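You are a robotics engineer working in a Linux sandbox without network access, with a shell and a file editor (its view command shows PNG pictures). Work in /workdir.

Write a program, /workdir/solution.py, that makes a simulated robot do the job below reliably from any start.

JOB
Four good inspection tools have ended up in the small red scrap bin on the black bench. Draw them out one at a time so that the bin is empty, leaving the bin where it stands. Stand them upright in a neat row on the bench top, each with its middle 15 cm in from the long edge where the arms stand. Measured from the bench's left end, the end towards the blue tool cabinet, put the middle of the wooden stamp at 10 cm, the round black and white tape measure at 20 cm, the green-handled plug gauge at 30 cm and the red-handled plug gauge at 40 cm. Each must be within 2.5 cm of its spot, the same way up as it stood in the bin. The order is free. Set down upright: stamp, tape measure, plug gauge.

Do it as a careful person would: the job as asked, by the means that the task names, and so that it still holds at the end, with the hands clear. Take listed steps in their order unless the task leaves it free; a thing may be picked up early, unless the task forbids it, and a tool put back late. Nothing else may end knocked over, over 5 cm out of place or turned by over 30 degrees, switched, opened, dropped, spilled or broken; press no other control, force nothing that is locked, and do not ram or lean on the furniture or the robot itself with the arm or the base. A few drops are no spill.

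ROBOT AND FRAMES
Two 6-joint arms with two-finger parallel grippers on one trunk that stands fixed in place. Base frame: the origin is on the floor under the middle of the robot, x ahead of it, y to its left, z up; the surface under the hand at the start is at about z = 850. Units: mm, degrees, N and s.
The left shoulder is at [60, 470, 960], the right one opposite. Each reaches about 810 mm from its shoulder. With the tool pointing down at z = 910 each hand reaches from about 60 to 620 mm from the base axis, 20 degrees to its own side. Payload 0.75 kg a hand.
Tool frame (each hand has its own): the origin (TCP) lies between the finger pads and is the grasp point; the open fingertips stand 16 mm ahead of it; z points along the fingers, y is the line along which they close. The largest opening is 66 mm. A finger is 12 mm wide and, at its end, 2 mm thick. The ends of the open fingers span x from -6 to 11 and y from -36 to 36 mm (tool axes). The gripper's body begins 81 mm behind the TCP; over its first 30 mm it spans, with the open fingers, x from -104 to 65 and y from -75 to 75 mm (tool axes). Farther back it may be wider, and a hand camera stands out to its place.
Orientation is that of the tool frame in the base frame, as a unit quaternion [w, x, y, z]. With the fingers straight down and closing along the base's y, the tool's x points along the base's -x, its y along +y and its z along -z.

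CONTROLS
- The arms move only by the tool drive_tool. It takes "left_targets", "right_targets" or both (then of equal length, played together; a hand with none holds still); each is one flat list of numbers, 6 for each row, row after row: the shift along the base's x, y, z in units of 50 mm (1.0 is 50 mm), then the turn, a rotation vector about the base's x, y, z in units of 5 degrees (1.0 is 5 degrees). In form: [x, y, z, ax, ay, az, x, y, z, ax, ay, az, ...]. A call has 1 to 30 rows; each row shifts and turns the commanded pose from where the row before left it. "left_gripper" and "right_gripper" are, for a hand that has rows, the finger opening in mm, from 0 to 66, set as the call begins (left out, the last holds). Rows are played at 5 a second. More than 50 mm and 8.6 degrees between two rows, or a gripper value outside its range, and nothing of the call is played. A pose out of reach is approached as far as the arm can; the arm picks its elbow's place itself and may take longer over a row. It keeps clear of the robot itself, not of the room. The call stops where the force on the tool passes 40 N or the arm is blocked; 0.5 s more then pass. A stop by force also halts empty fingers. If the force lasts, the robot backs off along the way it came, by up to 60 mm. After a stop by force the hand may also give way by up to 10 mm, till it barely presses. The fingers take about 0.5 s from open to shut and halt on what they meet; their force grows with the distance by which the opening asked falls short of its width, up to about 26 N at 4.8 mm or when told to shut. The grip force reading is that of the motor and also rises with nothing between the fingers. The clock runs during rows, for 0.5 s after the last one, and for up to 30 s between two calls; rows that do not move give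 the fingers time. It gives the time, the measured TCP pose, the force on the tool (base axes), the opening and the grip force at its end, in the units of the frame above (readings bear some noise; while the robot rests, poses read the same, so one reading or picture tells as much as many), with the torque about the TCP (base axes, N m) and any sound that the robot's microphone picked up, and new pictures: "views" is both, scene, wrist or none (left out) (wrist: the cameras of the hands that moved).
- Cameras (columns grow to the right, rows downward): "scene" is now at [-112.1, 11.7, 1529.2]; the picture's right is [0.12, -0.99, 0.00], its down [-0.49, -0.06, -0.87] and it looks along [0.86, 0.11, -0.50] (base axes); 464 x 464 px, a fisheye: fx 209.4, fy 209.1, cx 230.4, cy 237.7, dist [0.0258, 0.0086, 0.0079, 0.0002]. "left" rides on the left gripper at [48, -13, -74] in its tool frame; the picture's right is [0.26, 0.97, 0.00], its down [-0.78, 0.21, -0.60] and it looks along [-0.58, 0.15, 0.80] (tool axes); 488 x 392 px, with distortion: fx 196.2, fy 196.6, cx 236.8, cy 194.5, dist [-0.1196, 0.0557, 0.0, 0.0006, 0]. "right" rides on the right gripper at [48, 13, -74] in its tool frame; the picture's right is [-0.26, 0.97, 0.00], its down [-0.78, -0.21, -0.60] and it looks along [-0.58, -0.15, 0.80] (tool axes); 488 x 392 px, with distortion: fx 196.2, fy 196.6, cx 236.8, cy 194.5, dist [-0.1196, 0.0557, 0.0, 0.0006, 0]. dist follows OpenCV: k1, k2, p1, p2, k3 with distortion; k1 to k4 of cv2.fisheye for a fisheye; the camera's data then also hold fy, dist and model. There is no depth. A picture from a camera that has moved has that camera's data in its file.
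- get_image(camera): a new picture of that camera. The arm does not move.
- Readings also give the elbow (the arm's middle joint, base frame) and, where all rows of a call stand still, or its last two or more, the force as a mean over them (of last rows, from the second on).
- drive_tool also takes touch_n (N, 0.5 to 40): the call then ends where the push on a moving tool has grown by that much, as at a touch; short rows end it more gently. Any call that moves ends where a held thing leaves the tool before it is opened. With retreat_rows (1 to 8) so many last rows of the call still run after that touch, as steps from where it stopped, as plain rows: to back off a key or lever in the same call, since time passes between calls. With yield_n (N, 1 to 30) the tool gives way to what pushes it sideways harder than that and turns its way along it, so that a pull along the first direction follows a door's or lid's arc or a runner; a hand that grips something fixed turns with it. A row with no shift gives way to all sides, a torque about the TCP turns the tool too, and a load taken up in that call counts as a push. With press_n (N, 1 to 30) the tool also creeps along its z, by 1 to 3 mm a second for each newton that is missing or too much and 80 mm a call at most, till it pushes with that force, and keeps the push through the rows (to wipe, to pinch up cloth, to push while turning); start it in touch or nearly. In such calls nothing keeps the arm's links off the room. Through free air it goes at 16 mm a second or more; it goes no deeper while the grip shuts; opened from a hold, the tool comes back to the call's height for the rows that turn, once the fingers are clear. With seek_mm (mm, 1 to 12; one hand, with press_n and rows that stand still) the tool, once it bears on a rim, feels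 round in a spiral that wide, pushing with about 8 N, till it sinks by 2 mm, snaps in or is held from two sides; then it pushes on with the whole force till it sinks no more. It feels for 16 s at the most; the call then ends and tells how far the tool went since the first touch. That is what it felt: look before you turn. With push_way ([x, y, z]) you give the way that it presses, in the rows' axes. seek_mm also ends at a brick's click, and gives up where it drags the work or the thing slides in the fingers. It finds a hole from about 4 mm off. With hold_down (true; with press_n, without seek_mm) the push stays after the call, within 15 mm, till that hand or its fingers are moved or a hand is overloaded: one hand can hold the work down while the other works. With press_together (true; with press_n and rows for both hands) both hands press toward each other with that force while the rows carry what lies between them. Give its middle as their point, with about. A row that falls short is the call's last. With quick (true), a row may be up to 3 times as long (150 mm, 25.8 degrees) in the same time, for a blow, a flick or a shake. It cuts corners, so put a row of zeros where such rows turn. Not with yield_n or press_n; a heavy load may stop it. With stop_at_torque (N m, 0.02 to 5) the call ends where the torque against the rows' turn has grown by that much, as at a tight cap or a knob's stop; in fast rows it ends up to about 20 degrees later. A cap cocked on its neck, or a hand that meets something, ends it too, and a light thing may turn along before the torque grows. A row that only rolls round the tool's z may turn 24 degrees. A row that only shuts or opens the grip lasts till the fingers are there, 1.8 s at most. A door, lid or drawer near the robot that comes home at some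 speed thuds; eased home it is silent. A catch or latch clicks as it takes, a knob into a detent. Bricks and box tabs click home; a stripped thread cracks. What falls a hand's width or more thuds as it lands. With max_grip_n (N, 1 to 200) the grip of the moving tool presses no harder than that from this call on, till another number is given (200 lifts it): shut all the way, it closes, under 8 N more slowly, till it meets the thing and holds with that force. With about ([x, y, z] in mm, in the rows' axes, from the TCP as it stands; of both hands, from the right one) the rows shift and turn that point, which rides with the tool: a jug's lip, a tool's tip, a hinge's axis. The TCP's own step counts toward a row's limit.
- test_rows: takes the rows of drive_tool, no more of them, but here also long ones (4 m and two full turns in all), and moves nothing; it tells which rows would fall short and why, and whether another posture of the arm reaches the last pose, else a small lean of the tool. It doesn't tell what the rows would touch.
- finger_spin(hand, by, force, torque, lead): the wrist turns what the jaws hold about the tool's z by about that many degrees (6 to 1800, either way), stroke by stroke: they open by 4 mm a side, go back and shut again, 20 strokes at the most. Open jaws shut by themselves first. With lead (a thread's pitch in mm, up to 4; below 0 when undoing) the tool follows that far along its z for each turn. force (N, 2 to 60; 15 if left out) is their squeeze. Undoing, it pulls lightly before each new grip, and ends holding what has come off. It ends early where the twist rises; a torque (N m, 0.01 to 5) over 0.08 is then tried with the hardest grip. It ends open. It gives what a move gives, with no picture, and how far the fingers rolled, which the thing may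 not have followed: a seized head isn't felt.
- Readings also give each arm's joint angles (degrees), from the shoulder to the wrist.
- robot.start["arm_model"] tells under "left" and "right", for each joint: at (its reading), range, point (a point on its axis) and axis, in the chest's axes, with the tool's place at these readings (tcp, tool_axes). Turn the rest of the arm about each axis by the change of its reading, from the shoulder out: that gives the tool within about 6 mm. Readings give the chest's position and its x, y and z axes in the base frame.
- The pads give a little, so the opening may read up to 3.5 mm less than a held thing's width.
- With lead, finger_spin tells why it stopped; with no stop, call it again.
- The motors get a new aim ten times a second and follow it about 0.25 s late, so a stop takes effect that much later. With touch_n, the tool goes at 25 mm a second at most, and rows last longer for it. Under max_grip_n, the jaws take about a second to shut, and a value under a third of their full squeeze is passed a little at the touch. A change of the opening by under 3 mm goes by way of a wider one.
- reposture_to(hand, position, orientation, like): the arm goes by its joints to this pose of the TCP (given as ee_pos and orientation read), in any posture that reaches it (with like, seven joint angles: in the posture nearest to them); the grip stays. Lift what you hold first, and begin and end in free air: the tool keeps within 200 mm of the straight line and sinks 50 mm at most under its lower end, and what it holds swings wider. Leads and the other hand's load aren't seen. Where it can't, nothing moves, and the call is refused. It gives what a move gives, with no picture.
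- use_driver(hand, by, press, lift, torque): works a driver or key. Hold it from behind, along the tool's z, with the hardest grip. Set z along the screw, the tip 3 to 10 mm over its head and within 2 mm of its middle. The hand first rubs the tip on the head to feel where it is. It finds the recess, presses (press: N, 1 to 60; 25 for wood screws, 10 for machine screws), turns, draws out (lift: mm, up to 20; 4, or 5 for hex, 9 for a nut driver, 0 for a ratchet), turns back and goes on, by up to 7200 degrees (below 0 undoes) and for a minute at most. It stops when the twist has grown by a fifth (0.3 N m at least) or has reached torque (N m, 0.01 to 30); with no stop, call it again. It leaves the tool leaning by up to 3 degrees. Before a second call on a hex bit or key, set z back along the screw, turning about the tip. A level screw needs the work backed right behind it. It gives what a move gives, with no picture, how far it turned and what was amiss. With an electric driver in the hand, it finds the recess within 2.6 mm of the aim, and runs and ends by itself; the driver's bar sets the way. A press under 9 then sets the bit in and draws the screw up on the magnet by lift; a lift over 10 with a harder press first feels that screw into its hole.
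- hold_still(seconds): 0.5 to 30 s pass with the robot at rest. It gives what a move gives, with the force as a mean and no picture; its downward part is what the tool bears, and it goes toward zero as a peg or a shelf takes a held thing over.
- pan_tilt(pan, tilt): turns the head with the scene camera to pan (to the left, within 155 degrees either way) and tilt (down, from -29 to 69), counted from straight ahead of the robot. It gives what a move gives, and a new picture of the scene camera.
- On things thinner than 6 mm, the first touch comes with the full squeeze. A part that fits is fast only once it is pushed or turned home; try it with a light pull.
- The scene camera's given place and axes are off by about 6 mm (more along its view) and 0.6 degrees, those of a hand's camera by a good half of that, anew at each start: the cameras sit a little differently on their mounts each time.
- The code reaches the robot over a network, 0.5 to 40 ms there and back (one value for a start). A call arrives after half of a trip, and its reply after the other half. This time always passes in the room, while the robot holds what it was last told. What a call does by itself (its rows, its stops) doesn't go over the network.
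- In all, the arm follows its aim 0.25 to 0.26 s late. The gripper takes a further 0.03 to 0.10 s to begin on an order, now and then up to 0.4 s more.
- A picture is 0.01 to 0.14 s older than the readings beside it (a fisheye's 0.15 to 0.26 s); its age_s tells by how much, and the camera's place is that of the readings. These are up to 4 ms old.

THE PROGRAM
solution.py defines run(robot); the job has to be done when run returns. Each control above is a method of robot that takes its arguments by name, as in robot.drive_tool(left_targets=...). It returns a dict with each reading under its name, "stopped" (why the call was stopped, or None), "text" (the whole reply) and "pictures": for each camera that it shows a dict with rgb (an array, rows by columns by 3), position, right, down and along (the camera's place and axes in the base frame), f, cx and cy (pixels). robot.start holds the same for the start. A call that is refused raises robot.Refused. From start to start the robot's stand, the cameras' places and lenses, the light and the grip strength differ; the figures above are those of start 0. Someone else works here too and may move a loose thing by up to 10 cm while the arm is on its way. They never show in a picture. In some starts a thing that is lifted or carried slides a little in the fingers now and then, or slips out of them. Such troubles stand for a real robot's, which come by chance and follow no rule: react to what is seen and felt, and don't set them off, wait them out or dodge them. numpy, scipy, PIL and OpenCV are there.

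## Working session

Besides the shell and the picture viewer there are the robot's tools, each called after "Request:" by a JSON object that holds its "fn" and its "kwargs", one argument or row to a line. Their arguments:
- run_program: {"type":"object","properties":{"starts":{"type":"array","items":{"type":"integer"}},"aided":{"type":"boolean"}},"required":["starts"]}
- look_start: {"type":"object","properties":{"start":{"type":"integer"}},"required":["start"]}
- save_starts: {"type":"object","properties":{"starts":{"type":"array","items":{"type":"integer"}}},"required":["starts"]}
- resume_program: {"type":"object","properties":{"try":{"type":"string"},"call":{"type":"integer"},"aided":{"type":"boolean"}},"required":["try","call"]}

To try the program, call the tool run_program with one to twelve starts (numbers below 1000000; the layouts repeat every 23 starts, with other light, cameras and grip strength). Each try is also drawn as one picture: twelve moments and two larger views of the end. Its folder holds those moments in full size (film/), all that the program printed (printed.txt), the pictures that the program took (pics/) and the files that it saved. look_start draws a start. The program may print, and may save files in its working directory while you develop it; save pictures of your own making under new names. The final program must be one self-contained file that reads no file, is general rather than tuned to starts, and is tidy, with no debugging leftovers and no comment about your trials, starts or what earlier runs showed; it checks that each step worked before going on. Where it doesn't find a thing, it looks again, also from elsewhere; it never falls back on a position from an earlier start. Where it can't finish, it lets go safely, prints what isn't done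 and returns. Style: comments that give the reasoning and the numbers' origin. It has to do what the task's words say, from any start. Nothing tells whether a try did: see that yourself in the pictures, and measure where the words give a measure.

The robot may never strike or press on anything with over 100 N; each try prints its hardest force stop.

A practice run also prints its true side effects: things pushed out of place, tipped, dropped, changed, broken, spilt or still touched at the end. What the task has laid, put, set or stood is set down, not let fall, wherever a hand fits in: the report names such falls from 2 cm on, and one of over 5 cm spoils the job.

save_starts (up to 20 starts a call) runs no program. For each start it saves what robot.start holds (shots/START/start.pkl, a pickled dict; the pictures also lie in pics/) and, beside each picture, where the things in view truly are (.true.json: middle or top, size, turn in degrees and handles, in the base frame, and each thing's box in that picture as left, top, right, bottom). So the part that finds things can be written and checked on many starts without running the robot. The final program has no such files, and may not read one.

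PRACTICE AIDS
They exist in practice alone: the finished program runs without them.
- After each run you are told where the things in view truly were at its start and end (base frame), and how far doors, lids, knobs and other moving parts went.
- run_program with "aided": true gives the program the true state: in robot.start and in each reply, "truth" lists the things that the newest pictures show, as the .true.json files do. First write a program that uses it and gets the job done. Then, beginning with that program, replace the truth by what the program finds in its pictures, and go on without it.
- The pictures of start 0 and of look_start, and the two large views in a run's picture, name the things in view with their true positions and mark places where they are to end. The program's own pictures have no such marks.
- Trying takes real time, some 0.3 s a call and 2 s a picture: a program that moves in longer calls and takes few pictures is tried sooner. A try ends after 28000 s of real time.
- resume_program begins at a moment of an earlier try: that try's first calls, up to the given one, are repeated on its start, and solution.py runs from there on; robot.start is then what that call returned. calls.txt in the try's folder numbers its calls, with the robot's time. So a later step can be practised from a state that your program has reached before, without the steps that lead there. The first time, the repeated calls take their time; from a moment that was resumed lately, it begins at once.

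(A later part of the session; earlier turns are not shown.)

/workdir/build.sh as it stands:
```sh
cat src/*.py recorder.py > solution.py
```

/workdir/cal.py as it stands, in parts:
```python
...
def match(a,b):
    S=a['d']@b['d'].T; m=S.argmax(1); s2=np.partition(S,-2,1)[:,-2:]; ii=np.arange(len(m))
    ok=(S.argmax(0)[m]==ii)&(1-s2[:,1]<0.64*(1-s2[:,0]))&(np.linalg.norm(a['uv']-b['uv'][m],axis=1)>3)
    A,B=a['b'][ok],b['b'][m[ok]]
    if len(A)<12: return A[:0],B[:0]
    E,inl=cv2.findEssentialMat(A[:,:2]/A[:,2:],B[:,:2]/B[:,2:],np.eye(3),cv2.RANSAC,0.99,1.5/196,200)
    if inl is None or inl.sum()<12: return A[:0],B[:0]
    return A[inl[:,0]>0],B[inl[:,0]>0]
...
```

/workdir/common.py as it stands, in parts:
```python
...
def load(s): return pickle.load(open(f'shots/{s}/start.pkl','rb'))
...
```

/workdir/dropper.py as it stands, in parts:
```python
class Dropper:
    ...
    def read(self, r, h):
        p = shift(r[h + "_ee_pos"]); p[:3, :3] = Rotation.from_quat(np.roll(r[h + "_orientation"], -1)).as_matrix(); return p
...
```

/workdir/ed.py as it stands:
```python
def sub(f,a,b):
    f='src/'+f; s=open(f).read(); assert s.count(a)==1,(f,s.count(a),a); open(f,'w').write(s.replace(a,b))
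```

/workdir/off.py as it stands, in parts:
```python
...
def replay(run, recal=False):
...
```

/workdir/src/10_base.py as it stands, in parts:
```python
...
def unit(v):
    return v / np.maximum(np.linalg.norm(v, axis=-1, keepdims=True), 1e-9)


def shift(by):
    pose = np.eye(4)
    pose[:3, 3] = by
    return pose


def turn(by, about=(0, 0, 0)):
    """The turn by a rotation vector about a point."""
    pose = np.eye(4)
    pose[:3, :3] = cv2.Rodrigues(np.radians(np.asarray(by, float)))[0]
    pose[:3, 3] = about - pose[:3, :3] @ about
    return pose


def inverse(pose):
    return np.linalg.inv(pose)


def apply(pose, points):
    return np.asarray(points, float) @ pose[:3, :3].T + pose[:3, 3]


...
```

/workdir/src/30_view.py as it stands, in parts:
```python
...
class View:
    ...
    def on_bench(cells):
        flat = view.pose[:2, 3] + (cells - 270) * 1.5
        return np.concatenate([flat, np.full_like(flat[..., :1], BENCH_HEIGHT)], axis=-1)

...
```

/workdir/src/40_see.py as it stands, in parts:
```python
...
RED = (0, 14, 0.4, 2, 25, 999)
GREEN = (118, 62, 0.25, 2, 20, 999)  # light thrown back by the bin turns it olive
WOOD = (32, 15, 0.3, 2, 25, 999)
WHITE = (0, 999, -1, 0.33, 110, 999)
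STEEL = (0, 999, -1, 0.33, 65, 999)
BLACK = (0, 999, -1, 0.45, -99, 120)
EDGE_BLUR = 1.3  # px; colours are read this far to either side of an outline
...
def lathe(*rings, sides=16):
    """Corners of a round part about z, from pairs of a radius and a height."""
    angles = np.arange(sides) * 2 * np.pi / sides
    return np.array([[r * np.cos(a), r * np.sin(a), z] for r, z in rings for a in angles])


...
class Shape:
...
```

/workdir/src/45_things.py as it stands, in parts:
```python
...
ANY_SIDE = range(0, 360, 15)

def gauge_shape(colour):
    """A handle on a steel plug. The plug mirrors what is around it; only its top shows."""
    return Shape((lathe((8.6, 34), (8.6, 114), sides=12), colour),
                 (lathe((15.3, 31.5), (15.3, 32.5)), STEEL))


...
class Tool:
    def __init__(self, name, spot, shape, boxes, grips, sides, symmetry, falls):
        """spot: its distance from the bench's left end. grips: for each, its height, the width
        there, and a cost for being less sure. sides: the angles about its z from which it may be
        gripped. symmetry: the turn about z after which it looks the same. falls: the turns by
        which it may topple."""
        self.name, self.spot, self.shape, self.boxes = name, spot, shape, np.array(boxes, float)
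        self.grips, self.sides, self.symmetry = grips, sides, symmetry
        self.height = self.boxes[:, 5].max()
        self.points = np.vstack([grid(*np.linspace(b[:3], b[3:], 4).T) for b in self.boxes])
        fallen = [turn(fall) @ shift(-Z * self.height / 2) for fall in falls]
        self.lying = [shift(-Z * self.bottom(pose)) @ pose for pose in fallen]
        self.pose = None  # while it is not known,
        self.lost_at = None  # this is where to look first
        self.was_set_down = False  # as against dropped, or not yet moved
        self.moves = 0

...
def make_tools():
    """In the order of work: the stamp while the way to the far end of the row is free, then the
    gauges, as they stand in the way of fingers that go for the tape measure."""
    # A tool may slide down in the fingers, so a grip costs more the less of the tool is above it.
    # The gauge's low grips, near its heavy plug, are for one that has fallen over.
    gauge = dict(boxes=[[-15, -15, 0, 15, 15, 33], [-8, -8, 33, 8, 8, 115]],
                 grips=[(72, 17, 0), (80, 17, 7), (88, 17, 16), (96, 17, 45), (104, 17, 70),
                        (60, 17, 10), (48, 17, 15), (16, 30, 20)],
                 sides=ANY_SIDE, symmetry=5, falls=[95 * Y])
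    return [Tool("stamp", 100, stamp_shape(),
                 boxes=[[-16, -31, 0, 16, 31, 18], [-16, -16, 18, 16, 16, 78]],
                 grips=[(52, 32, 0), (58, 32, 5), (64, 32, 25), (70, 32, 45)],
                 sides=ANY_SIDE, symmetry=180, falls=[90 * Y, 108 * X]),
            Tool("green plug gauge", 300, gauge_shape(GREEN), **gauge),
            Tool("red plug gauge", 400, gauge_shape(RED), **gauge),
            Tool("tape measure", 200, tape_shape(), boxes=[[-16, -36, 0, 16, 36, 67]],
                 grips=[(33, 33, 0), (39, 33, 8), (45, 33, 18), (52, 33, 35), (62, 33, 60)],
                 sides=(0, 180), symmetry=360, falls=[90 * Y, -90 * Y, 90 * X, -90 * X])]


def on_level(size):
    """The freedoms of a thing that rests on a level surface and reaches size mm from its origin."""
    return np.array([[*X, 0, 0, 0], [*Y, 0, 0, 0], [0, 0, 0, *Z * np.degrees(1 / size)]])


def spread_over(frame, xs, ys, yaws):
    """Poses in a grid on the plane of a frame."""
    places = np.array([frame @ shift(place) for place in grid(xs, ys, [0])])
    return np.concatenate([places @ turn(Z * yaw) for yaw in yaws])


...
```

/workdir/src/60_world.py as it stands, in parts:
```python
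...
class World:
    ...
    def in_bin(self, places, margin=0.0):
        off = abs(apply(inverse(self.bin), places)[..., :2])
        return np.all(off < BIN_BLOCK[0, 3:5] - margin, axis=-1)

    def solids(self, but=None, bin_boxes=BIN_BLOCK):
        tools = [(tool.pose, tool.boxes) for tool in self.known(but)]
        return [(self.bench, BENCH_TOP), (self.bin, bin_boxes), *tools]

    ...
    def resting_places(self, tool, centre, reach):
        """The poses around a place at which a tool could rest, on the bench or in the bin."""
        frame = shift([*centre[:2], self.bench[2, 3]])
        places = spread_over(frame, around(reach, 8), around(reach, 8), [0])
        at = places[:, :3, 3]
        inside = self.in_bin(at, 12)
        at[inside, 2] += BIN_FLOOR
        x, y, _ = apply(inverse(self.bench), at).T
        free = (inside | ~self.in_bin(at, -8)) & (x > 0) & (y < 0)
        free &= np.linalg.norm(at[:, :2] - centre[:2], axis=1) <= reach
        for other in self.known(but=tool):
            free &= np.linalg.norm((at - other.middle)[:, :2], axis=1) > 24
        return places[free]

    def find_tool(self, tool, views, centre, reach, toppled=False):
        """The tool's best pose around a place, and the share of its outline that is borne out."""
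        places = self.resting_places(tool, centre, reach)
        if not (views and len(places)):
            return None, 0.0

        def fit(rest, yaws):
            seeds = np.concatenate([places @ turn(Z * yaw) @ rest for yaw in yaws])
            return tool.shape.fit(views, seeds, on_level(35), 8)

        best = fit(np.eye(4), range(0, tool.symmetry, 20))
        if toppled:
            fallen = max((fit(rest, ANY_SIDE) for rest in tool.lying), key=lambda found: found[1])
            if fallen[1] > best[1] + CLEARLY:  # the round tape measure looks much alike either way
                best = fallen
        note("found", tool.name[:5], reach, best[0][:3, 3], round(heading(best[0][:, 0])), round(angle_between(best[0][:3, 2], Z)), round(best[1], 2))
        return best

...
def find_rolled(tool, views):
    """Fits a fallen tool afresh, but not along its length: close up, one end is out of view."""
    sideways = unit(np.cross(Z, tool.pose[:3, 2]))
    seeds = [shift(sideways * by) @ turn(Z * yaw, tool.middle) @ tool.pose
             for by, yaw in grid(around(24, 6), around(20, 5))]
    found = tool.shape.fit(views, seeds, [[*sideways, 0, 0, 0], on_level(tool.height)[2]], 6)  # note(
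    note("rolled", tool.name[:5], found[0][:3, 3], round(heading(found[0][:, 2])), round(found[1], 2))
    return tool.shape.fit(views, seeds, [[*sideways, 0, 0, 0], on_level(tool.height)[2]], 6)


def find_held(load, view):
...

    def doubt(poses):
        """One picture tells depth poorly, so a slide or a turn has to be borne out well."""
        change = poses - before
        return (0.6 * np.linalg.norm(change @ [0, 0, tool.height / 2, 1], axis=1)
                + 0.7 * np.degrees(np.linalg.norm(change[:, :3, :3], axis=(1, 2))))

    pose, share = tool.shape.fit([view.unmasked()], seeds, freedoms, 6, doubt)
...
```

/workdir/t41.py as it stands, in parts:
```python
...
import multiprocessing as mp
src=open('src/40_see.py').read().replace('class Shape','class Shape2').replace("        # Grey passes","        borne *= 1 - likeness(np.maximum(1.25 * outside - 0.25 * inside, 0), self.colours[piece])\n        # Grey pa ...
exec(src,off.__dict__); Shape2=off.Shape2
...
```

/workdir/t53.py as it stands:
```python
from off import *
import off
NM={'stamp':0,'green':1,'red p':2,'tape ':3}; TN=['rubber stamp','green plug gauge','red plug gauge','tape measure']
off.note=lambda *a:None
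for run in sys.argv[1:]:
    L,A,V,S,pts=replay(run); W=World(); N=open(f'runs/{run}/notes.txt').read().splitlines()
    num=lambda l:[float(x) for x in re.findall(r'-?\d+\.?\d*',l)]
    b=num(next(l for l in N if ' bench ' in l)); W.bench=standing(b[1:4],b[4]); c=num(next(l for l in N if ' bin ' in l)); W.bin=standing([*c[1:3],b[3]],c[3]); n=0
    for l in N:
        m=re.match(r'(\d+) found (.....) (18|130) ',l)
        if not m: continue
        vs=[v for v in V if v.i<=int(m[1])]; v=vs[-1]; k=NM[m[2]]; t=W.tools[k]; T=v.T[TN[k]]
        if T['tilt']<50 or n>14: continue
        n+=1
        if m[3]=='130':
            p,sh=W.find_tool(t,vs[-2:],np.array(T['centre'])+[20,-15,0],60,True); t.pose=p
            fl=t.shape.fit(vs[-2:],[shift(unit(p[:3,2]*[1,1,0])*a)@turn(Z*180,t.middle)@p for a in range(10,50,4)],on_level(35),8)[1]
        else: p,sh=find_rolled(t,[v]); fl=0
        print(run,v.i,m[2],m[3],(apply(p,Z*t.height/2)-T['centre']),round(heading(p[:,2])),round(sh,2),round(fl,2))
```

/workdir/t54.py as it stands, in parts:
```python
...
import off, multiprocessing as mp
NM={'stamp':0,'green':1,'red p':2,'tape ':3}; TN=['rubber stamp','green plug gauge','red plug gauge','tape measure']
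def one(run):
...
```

```bash
cd /workdir && python - <<'E'
from ed import sub
sub('40_see.py','''WHITE = (0, 999, -1, 0.33, 110, 999)
STEEL = (0, 999, -1, 0.33, 65, 999)
''','''WHITE = (0, 999, -1, 0.33, 65, 999)  # in the shade of the bin it is a mid grey
''')
sub('45_things.py','STEEL))','WHITE))')
sub('60_world.py','''    def solids(self, but=None''','''    def on_bench(self, places):
        x, y, _ = apply(inverse(self.bench), places).T
        return (x > 0) & (y < 0)

    def solids(self, but=None''')
sub('60_world.py','''        x, y, _ = apply(inverse(self.bench), at).T
        free = (inside | ~self.in_bin(at, -8)) & (x > 0) & (y < 0)
''','''        free = (inside | ~self.in_bin(at, -8)) & self.on_bench(at)
''')
sub('60_world.py','''        def fit(rest, yaws):
''','''        def doubt(poses):
            """Just off the bench, its worn edge would pass for a side of the tape measure."""
            return np.where(self.on_bench(poses[:, :3, 3]), 0, np.inf)

        def fit(rest, yaws):
''')
sub('60_world.py','on_level(35), 8)','on_level(35), 8, doubt)')
E
sed -i 's/^OPT=.*/OPT=[(GREEN,ST[:-1]+(998,)),(GREEN,WHITE)]/' t52.py && time python t52.py; python t53.py 016_start18 | grep " 130 "
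for k in "found stamp 18" "found stamp 130" "bin" "held stamp" "held tape"; do echo $k; grep -H "^[0-9]* $k " runs/01[379]_*/notes.txt | awk '{print $NF,$1}' | sort -n | head -3 | tr '\n' ' '; echo; done
```

```text
016_start18 258 green 130 [2.6 2.  0.6] 131 0.59 0.56
016_start18 281 green 130 [4.2 0.9 0.6] 132 0.58 0.49
016_start18 322 green 130 [ 4.5 -0.2  0.6] 130 0.56 0.49
found stamp 18
0.41 runs/017_start103/notes.txt:81 0.41 runs/019_start7556/notes.txt:52 0.43 runs/017_start111/notes.txt:51 
found stamp 130
0.52 runs/017_start106/notes.txt:45 0.53 runs/013_start30/notes.txt:45 0.53 runs/013_start36/notes.txt:45 
bin
0.37 runs/013_start29/notes.txt:45 0.43 runs/013_start36/notes.txt:45 0.43 runs/017_start110/notes.txt:45 
held stamp
0.31 runs/013_start32/notes.txt:58 0.34 runs/017_start109/notes.txt:58 0.35 runs/017_start110/notes.txt:58 
held tape
0.16 runs/017_start106/notes.txt:242 0.17 runs/017_start105/notes.txt:207 0.18 runs/017_start106/notes.txt:240 multiprocessing.pool.RemoteTraceback: 
"""
Traceback (most recent call last):
  File "/workdir/t52.py", line 15, in one
    q,ch=W.find_tool(t,[v],c,110,doubt=lambda Q:999*(np.linalg.norm((Q-P)[:,:2,3],axis=1)<24))
         ~~~~~~~~~~~^^^^^^^^^^^^^^^^^^^^^^^^^^^^^^^^^^^^^^^^^^^^^^^^^^^^^^^^^^^^^^^^^^^^^^^^^^
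TypeError: World.find_tool() got an unexpected keyword argument 'doubt'
"""

The above exception was the direct cause of the following exception:

Traceback (most recent call last):
  File "/workdir/t52.py", line 19, in <module>
    with mp.Pool(2) as p: R=p.map(one,range(len(G)))
                            ~~~~~^^^^^^^^^^^^^^^^^^^
TypeError: World.find_tool() got an unexpected keyword argument 'doubt'

real	0m3.888s
user	0m3.344s
sys	0m1.492s
```

Request:
{"fn": "save_starts", "kwargs": {
  "starts": [500,501,502,503,504,505,506,507,508,509,510,511,512,513,514,515,516,517,518,519]
}}

```text
shots/500: start.pkl, pics/000_scene.true.json, pics/000_right.true.json, pics/000_left.true.json
shots/501: start.pkl, pics/000_scene.true.json, pics/000_right.true.json, pics/000_left.true.json
shots/502: start.pkl, pics/000_scene.true.json, pics/000_right.true.json, pics/000_left.true.json
shots/503: start.pkl, pics/000_scene.true.json, pics/000_right.true.json, pics/000_left.true.json
shots/504: start.pkl, pics/000_scene.true.json, pics/000_right.true.json, pics/000_left.true.json
shots/505: start.pkl, pics/000_scene.true.json, pics/000_right.true.json, pics/000_left.true.json
shots/506: start.pkl, pics/000_scene.true.json, pics/000_right.true.json, pics/000_left.true.json
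shots/507: start.pkl, pics/000_scene.true.json, pics/000_right.true.json, pics/000_left.true.json
shots/508: start.pkl, pics/000_scene.true.json, pics/000_right.true.json, pics/000_left.true.json
shots/509: start.pkl, pics/000_scene.true.json, pics/000_right.true.json, pics/000_left.true.json
shots/510: start.pkl, pics/000_scene.true.json, pics/000_right.true.json, pics/000_left.true.json
shots/511: start.pkl, pics/000_scene.true.json, pics/000_right.true.json, pics/000_left.true.json
shots/512: start.pkl, pics/000_scene.true.json, pics/000_right.true.json, pics/000_left.true.json
shots/513: start.pkl, pics/000_scene.true.json, pics/000_right.true.json, pics/000_left.true.json
shots/514: start.pkl, pics/000_scene.true.json, pics/000_right.true.json, pics/000_left.true.json
shots/515: start.pkl, pics/000_scene.true.json, pics/000_right.true.json, pics/000_left.true.json
shots/516: start.pkl, pics/000_scene.true.json, pics/000_right.true.json, pics/000_left.true.json
shots/517: start.pkl, pics/000_scene.true.json, pics/000_right.true.json, pics/000_left.true.json
shots/518: start.pkl, pics/000_scene.true.json, pics/000_right.true.json, pics/000_left.true.json
shots/519: start.pkl, pics/000_scene.true.json, pics/000_right.true.json, pics/000_left.true.json
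```

```bash
cd /workdir && python - <<'E'
s=open('t52.py').read().replace("q,ch=W.find_tool(t,[v],c,110,doubt=","q,ch=t.shape.fit([v],W.resting_places(t,c,110),on_level(35),8,doubt="); open('t52.py','w').write(s)
E
time python t52.py
cat > t58.py <<'E'
from off import *
TN={'green':'green plug gauge','red p':'red plug gauge'}
for d in sorted(glob.glob('runs/01[0-6]_*')):
    run=d[5:]
    if not os.path.exists(d+'/notes.txt'): continue
    N=open(d+'/notes.txt').read().splitlines(); M=[m for l in N if (m:=re.match(r'(\d+) found (green|red p) 130 \[(.*)\] (\S+) 95 (0\.[3-9])',l))][:4]
    if not M: continue
    L,A,V,S,pts=replay(run)
    for m in M:
        vs=[v for v in V if v.i<=int(m[1])][-2:]; T=vs[-1].T[TN[m[2]]]; col=GREEN if m[2]=='green' else RED; t=make_tools()[1]
        z=float(m[3].split()[2])-t.lying[0][2,3]; o=f'{run} {m[1]} {m[2]} {T["centre"]}'
        for sh in (gauge_shape(col),Shape((lathe((8.6, 34), (8.6, 114), sides=12), col),(lathe((15,1),(15,32)),WHITE))):
            seeds=spread_over(shift([*T['centre'][:2],z]),[-6,0,6],[-6,0,6],range(0,360,8))@t.lying[0]
            p,a=sh.fit(vs,seeds,on_level(35),5)
            b=sh.fit(vs,[shift(unit(p[:3,2]*[1,1,0])*k)@turn(Z*180,apply(p,Z*57.5))@p for k in range(20,46,4)],on_level(35),8)[1]
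            o+=f' | {np.linalg.norm((apply(p,Z*57.5)-T["centre"])[:2]):.0f} {a:.2f} {b:.2f}'
        print(o,flush=True)
E
time python t58.py
```

```text
1 bin 61
  >6 [0 0] share min [0.39 0.38] med [0.56 0.55] 
  chance max [0.29 0.29] med [0.19 0.18] p90 [0.22 0.22] least lead [0.15 0.14]
1 out 87
  >6 [2 2] share min [0.37 0.37] med [0.53 0.53] 
  chance max [0.27 0.24] med [0.04 0.03] p90 [0.24 0.18] least lead [0.18 0.3 ]
2 bin 40
  >6 [0 0] share min [0.48 0.48] med [0.59 0.59] 
  chance max [0.35 0.35] med [0.26 0.26] p90 [0.28 0.28] least lead [0.13 0.13]
2 out 46
  >6 [0 0] share min [0.49 0.49] med [0.58 0.58] 
  chance max [0.35 0.35] med [0.24 0.24] p90 [0.33 0.33] least lead [0.22 0.22]
015_start29 785 green [344.0, -57.0, 911.0] | 8 0.00 0.00 | 8 0.00 0.00
015_start29 864 red p [459.0, -142.0, 911.0] | 16 0.49 0.35 | 16 0.49 0.21
015_start38 247 green [247.0, -85.0, 863.0] | 4 0.55 0.52 | 4 0.57 0.44
015_start38 367 green [247.0, -85.0, 863.0] | 5 0.35 0.33 | 4 0.37 0.26
015_start38 386 green [247.0, -85.0, 863.0] | 4 0.56 0.52 | 4 0.58 0.45
015_start39 207 green [338.0, 141.0, 863.0] | 5 0.65 0.59 | 5 0.66 0.52
016_start18 258 green [326.0, 126.0, 863.0] | 3 0.59 0.56 | 4 0.61 0.51
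016_start18 281 green [326.0, 126.0, 863.0] | 4 0.58 0.49 | 5 0.58 0.41
016_start18 322 green [326.0, 126.0, 863.0] | 5 0.56 0.49 | 4 0.56 0.40
016_start18 366 green [326.0, 126.0, 863.0] | 5 0.57 0.49 | 4 0.58 0.40
016_start3 546 green [347.0, 94.0, 863.0] | 4 0.56 0.47 | 4 0.59 0.43
016_start3 583 green [338.0, 99.0, 863.0] | 2 0.55 0.50 | 3 0.57 0.44
real	2m8.752s
user	3m33.445s
sys	0m25.902s

real	1m22.239s
user	1m45.489s
sys	0m3.835s
```

Request:
{"fn": "save_starts", "kwargs": {
  "starts": [520,521,522,523,524,525,526,527,528,529,530,531,532,533,534,535,536,537,538,539]
}}

```text
shots/520: start.pkl, pics/000_scene.true.json, pics/000_right.true.json, pics/000_left.true.json
shots/521: start.pkl, pics/000_scene.true.json, pics/000_right.true.json, pics/000_left.true.json
shots/522: start.pkl, pics/000_scene.true.json, pics/000_right.true.json, pics/000_left.true.json
shots/523: start.pkl, pics/000_scene.true.json, pics/000_right.true.json, pics/000_left.true.json
shots/524: start.pkl, pics/000_scene.true.json, pics/000_right.true.json, pics/000_left.true.json
shots/525: start.pkl, pics/000_scene.true.json, pics/000_right.true.json, pics/000_left.true.json
shots/526: start.pkl, pics/000_scene.true.json, pics/000_right.true.json, pics/000_left.true.json
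shots/527: start.pkl, pics/000_scene.true.json, pics/000_right.true.json, pics/000_left.true.json
shots/528: start.pkl, pics/000_scene.true.json, pics/000_right.true.json, pics/000_left.true.json
shots/529: start.pkl, pics/000_scene.true.json, pics/000_right.true.json, pics/000_left.true.json
shots/530: start.pkl, pics/000_scene.true.json, pics/000_right.true.json, pics/000_left.true.json
shots/531: start.pkl, pics/000_scene.true.json, pics/000_right.true.json, pics/000_left.true.json
shots/532: start.pkl, pics/000_scene.true.json, pics/000_right.true.json, pics/000_left.true.json
shots/533: start.pkl, pics/000_scene.true.json, pics/000_right.true.json, pics/000_left.true.json
shots/534: start.pkl, pics/000_scene.true.json, pics/000_right.true.json, pics/000_left.true.json
shots/535: start.pkl, pics/000_scene.true.json, pics/000_right.true.json, pics/000_left.true.json
shots/536: start.pkl, pics/000_scene.true.json, pics/000_right.true.json, pics/000_left.true.json
shots/537: start.pkl, pics/000_scene.true.json, pics/000_right.true.json, pics/000_left.true.json
shots/538: start.pkl, pics/000_scene.true.json, pics/000_right.true.json, pics/000_left.true.json
shots/539: start.pkl, pics/000_scene.true.json, pics/000_right.true.json, pics/000_left.true.json
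```

Request:
{"fn": "save_starts", "kwargs": {
  "starts": [540,541,542,543,544,545,546,547,548,549,550,551,552,553,554,555,556,557,558,559]
}}

```text
shots/540: start.pkl, pics/000_scene.true.json, pics/000_right.true.json, pics/000_left.true.json
shots/541: start.pkl, pics/000_scene.true.json, pics/000_right.true.json, pics/000_left.true.json
shots/542: start.pkl, pics/000_scene.true.json, pics/000_right.true.json, pics/000_left.true.json
shots/543: start.pkl, pics/000_scene.true.json, pics/000_right.true.json, pics/000_left.true.json
shots/544: start.pkl, pics/000_scene.true.json, pics/000_right.true.json, pics/000_left.true.json
shots/545: start.pkl, pics/000_scene.true.json, pics/000_right.true.json, pics/000_left.true.json
shots/546: start.pkl, pics/000_scene.true.json, pics/000_right.true.json, pics/000_left.true.json
shots/547: start.pkl, pics/000_scene.true.json, pics/000_right.true.json, pics/000_left.true.json
shots/548: start.pkl, pics/000_scene.true.json, pics/000_right.true.json, pics/000_left.true.json
shots/549: start.pkl, pics/000_scene.true.json, pics/000_right.true.json, pics/000_left.true.json
shots/550: start.pkl, pics/000_scene.true.json, pics/000_right.true.json, pics/000_left.true.json
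shots/551: start.pkl, pics/000_scene.true.json, pics/000_right.true.json, pics/000_left.true.json
shots/552: start.pkl, pics/000_scene.true.json, pics/000_right.true.json, pics/000_left.true.json
shots/553: start.pkl, pics/000_scene.true.json, pics/000_right.true.json, pics/000_left.true.json
shots/554: start.pkl, pics/000_scene.true.json, pics/000_right.true.json, pics/000_left.true.json
shots/555: start.pkl, pics/000_scene.true.json, pics/000_right.true.json, pics/000_left.true.json
shots/556: start.pkl, pics/000_scene.true.json, pics/000_right.true.json, pics/000_left.true.json
shots/557: start.pkl, pics/000_scene.true.json, pics/000_right.true.json, pics/000_left.true.json
shots/558: start.pkl, pics/000_scene.true.json, pics/000_right.true.json, pics/000_left.true.json
shots/559: start.pkl, pics/000_scene.true.json, pics/000_right.true.json, pics/000_left.true.json
```

Request:
{"fn": "save_starts", "kwargs": {
  "starts": [560,561,562,563,564,565,566,567,568,569,570,571,572,573,574,575,576,577,578,579]
}}

```text
shots/560: start.pkl, pics/000_scene.true.json, pics/000_right.true.json, pics/000_left.true.json
shots/561: start.pkl, pics/000_scene.true.json, pics/000_right.true.json, pics/000_left.true.json
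shots/562: start.pkl, pics/000_scene.true.json, pics/000_right.true.json, pics/000_left.true.json
shots/563: start.pkl, pics/000_scene.true.json, pics/000_right.true.json, pics/000_left.true.json
shots/564: start.pkl, pics/000_scene.true.json, pics/000_right.true.json, pics/000_left.true.json
shots/565: start.pkl, pics/000_scene.true.json, pics/000_right.true.json, pics/000_left.true.json
shots/566: start.pkl, pics/000_scene.true.json, pics/000_right.true.json, pics/000_left.true.json
shots/567: start.pkl, pics/000_scene.true.json, pics/000_right.true.json, pics/000_left.true.json
shots/568: start.pkl, pics/000_scene.true.json, pics/000_right.true.json, pics/000_left.true.json
shots/569: start.pkl, pics/000_scene.true.json, pics/000_right.true.json, pics/000_left.true.json
shots/570: start.pkl, pics/000_scene.true.json, pics/000_right.true.json, pics/000_left.true.json
shots/571: start.pkl, pics/000_scene.true.json, pics/000_right.true.json, pics/000_left.true.json
shots/572: start.pkl, pics/000_scene.true.json, pics/000_right.true.json, pics/000_left.true.json
shots/573: start.pkl, pics/000_scene.true.json, pics/000_right.true.json, pics/000_left.true.json
shots/574: start.pkl, pics/000_scene.true.json, pics/000_right.true.json, pics/000_left.true.json
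shots/575: start.pkl, pics/000_scene.true.json, pics/000_right.true.json, pics/000_left.true.json
shots/576: start.pkl, pics/000_scene.true.json, pics/000_right.true.json, pics/000_left.true.json
shots/577: start.pkl, pics/000_scene.true.json, pics/000_right.true.json, pics/000_left.true.json
shots/578: start.pkl, pics/000_scene.true.json, pics/000_right.true.json, pics/000_left.true.json
shots/579: start.pkl, pics/000_scene.true.json, pics/000_right.true.json, pics/000_left.true.json
```

```bash
cd /workdir && rm gauges.pkl tapes.pkl; python - <<'E'
from ed import sub
f='45_things.py'
sub(f,'''def gauge_shape(colour):
    """A handle on a steel plug. The plug mirrors what is around it; only its top shows."""
    return Shape((lathe((8.6, 34), (8.6, 114), sides=12), colour),
                 (lathe((15.3, 31.5), (15.3, 32.5)), WHITE))
''','''def gauge_shapes(colour):
    """A handle on a steel plug, standing and fallen. A standing plug mirrors what it stands on, so
    that only its top shows; a fallen one shines all along."""
    return [Shape((lathe((8.6, 34), (8.6, 114), sides=12), colour),
                  (lathe((15.3, lowest), (15.3, 32.5)), WHITE)) for lowest in (31.5, 1)]
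''')
sub(f,'''spot, shape, boxes, grips, sides, symmetry, falls):''','''spot, shape, fallen_shape=None, *, boxes, grips, sides, symmetry,
                 falls):''')
sub(f,'''        self.name, self.spot, self.shape, self.boxes = name, spot, shape, np.array(boxes, float)
''','''        self.name, self.spot, self.boxes = name, spot, np.array(boxes, float)
        self.shape, self.fallen_shape = shape, fallen_shape or shape
''')
sub(f,'300, gauge_shape(','300, *gauge_shapes(')
sub(f,'400, gauge_shape(','400, *gauge_shapes(')
f='60_world.py'
sub(f,'def fit(rest, yaws):','def fit(shape, rest, yaws):')
sub(f,'return tool.shape.fit(views, seeds, on_level(35)','return shape.fit(views, seeds, on_level(35)')
sub(f,'fit(np.eye(4),','fit(tool.shape, np.eye(4),')
sub(f,'''max((fit(rest, ANY_SIDE) for rest in tool.lying), key=lambda found: found[1])''','''max((fit(tool.fallen_shape, rest, ANY_SIDE) for rest in tool.lying),
                         key=lambda found: found[1])''')
sub(f,'''    found = tool.shape.fit(views, seeds, [[*sideways, 0, 0, 0], on_level(tool.height)[2]], 6)''','''    freedoms = np.array([[*sideways, 0, 0, 0], on_level(tool.height)[2]])
    found = tool.fallen_shape.fit(views, seeds, freedoms, 6)''')
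sub(f,'''    return tool.shape.fit(views, seeds, [[*sideways, 0, 0, 0], on_level(tool.height)[2]], 6)''','''    return tool.fallen_shape.fit(views, seeds, freedoms, 6)''')
E
python t53.py 016_start18 015_start39 | cut -c5-
cat > t59.py <<'E'
from common import *
R=[]
def stats(r):
    o=[]
    for c in('right','left'):
        I=np.float32(r['pictures'][c]['rgb']); s=cv2.GaussianBlur(I,(0,0),.6); lo,hi=s.min(2),s.max(2); g=s[(lo>.5*hi+5)&(hi<240)]; cast=np.median(g/g.mean(1,keepdims=True),0)
        Y=I.mean(2); grad=lambda A:np.percentile(np.hypot(*np.gradient(A)),99.5)
        o+=[np.median(Y),cast[0]-cast[2],cast[1]-1,np.median(abs(Y-cv2.GaussianBlur(Y,(0,0),1.5)))/np.median(Y),grad(cv2.GaussianBlur(Y,(0,0),.5))/grad(cv2.GaussianBlur(Y,(0,0),2))]
    return o
S=list(range(500,580)); M=np.array([stats(load(s)) for s in S])
ref=stats(pickle.load(open('runs/019_start7556/log.pkl','rb'))[0][2])
for k,n in enumerate([h+x for h in 'RL' for x in(' bright',' warm',' green',' grain',' sharp')]):
    o=np.argsort(M[:,k]); print(n,[(S[i],round(float(M[i,k]),3)) for i in(*o[:2],*o[-2:])],'med %.3f'%np.median(M[:,k]),'7556: %.3f'%ref[k])
E
python t59.py
```

```text
start18 258 green 130 [3.5 3.  0.6] 133 0.6 0.56
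start18 261 green 18 [2.4 3.  0.6] 129 0.33 0
start18 264 green 18 [3.1 2.7 0.6] 129 0.34 0
start18 267 green 18 [3.  3.4 0.6] 128 0.32 0
start18 274 green 18 [-0.2 -0.5  0.6] 135 0.0 0
start18 281 green 130 [4.5 1.9 0.6] 134 0.57 0.49
start18 284 green 18 [3.7 1.1 0.6] 129 0.36 0
start18 287 green 18 [3.8 1.  0.6] 130 0.51 0
start18 290 green 18 [3.8 1.  0.6] 129 0.36 0
start18 293 green 18 [3.5 1.  0.6] 130 0.58 0
start18 322 green 130 [ 3.9 -0.1  0.6] 129 0.54 0.49
start18 325 green 18 [4.9 0.7 0.6] 129 0.32 0
start18 328 green 18 [4.4 0.2 0.6] 130 0.57 0
start18 331 green 18 [4.7 0.7 0.6] 128 0.33 0
start18 336 green 18 [4.3 0.2 0.6] 129 0.35 0
start39 207 green 130 [-3.4  2.5  2.2] 114 0.65 0.59
start39 210 green 18 [-3.6  2.6  2.2] 113 0.41 0
start39 213 green 18 [-4.1  2.   2.2] 110 0.55 0
start39 216 green 18 [-4.2  2.3  2.2] 111 0.47 0
start39 219 green 18 [-4.   2.3  2.2] 111 0.44 0
start39 222 green 18 [-3.7  2.5  2.2] 112 0.44 0
R bright [(570, 51.333), (573, 52.333), (556, 93.0), (523, 94.0)] med 67.500 7556: 47.000
R warm [(544, -0.092), (558, -0.086), (522, 0.313), (516, 0.461)] med 0.129 7556: 0.222
R green [(516, -0.059), (565, -0.027), (553, 0.008), (551, 0.013)] med -0.006 7556: -0.021
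R grain [(523, 0.008), (501, 0.009), (559, 0.029), (554, 0.032)] med 0.015 7556: 0.013
R sharp [(557, 1.64), (552, 1.681), (559, 2.422), (547, 2.486)] med 1.981 7556: 1.977
L bright [(553, 47.0), (507, 47.333), (504, 97.333), (531, 104.0)] med 65.000 7556: 65.667
L warm [(578, -0.021), (544, -0.017), (547, 0.238), (576, 0.318)] med 0.127 7556: 0.218
L green [(578, -0.029), (515, -0.029), (564, 0.018), (551, 0.018)] med -0.008 7556: -0.002
L grain [(523, 0.007), (577, 0.008), (519, 0.027), (564, 0.03)] med 0.013 7556: 0.010
L sharp [(552, 1.599), (505, 1.633), (530, 2.259), (557, 2.279)] med 1.984 7556: 1.803
```

```bash
cd /workdir && sh build.sh && python -c "import solution"
```

```text
(no output)
```

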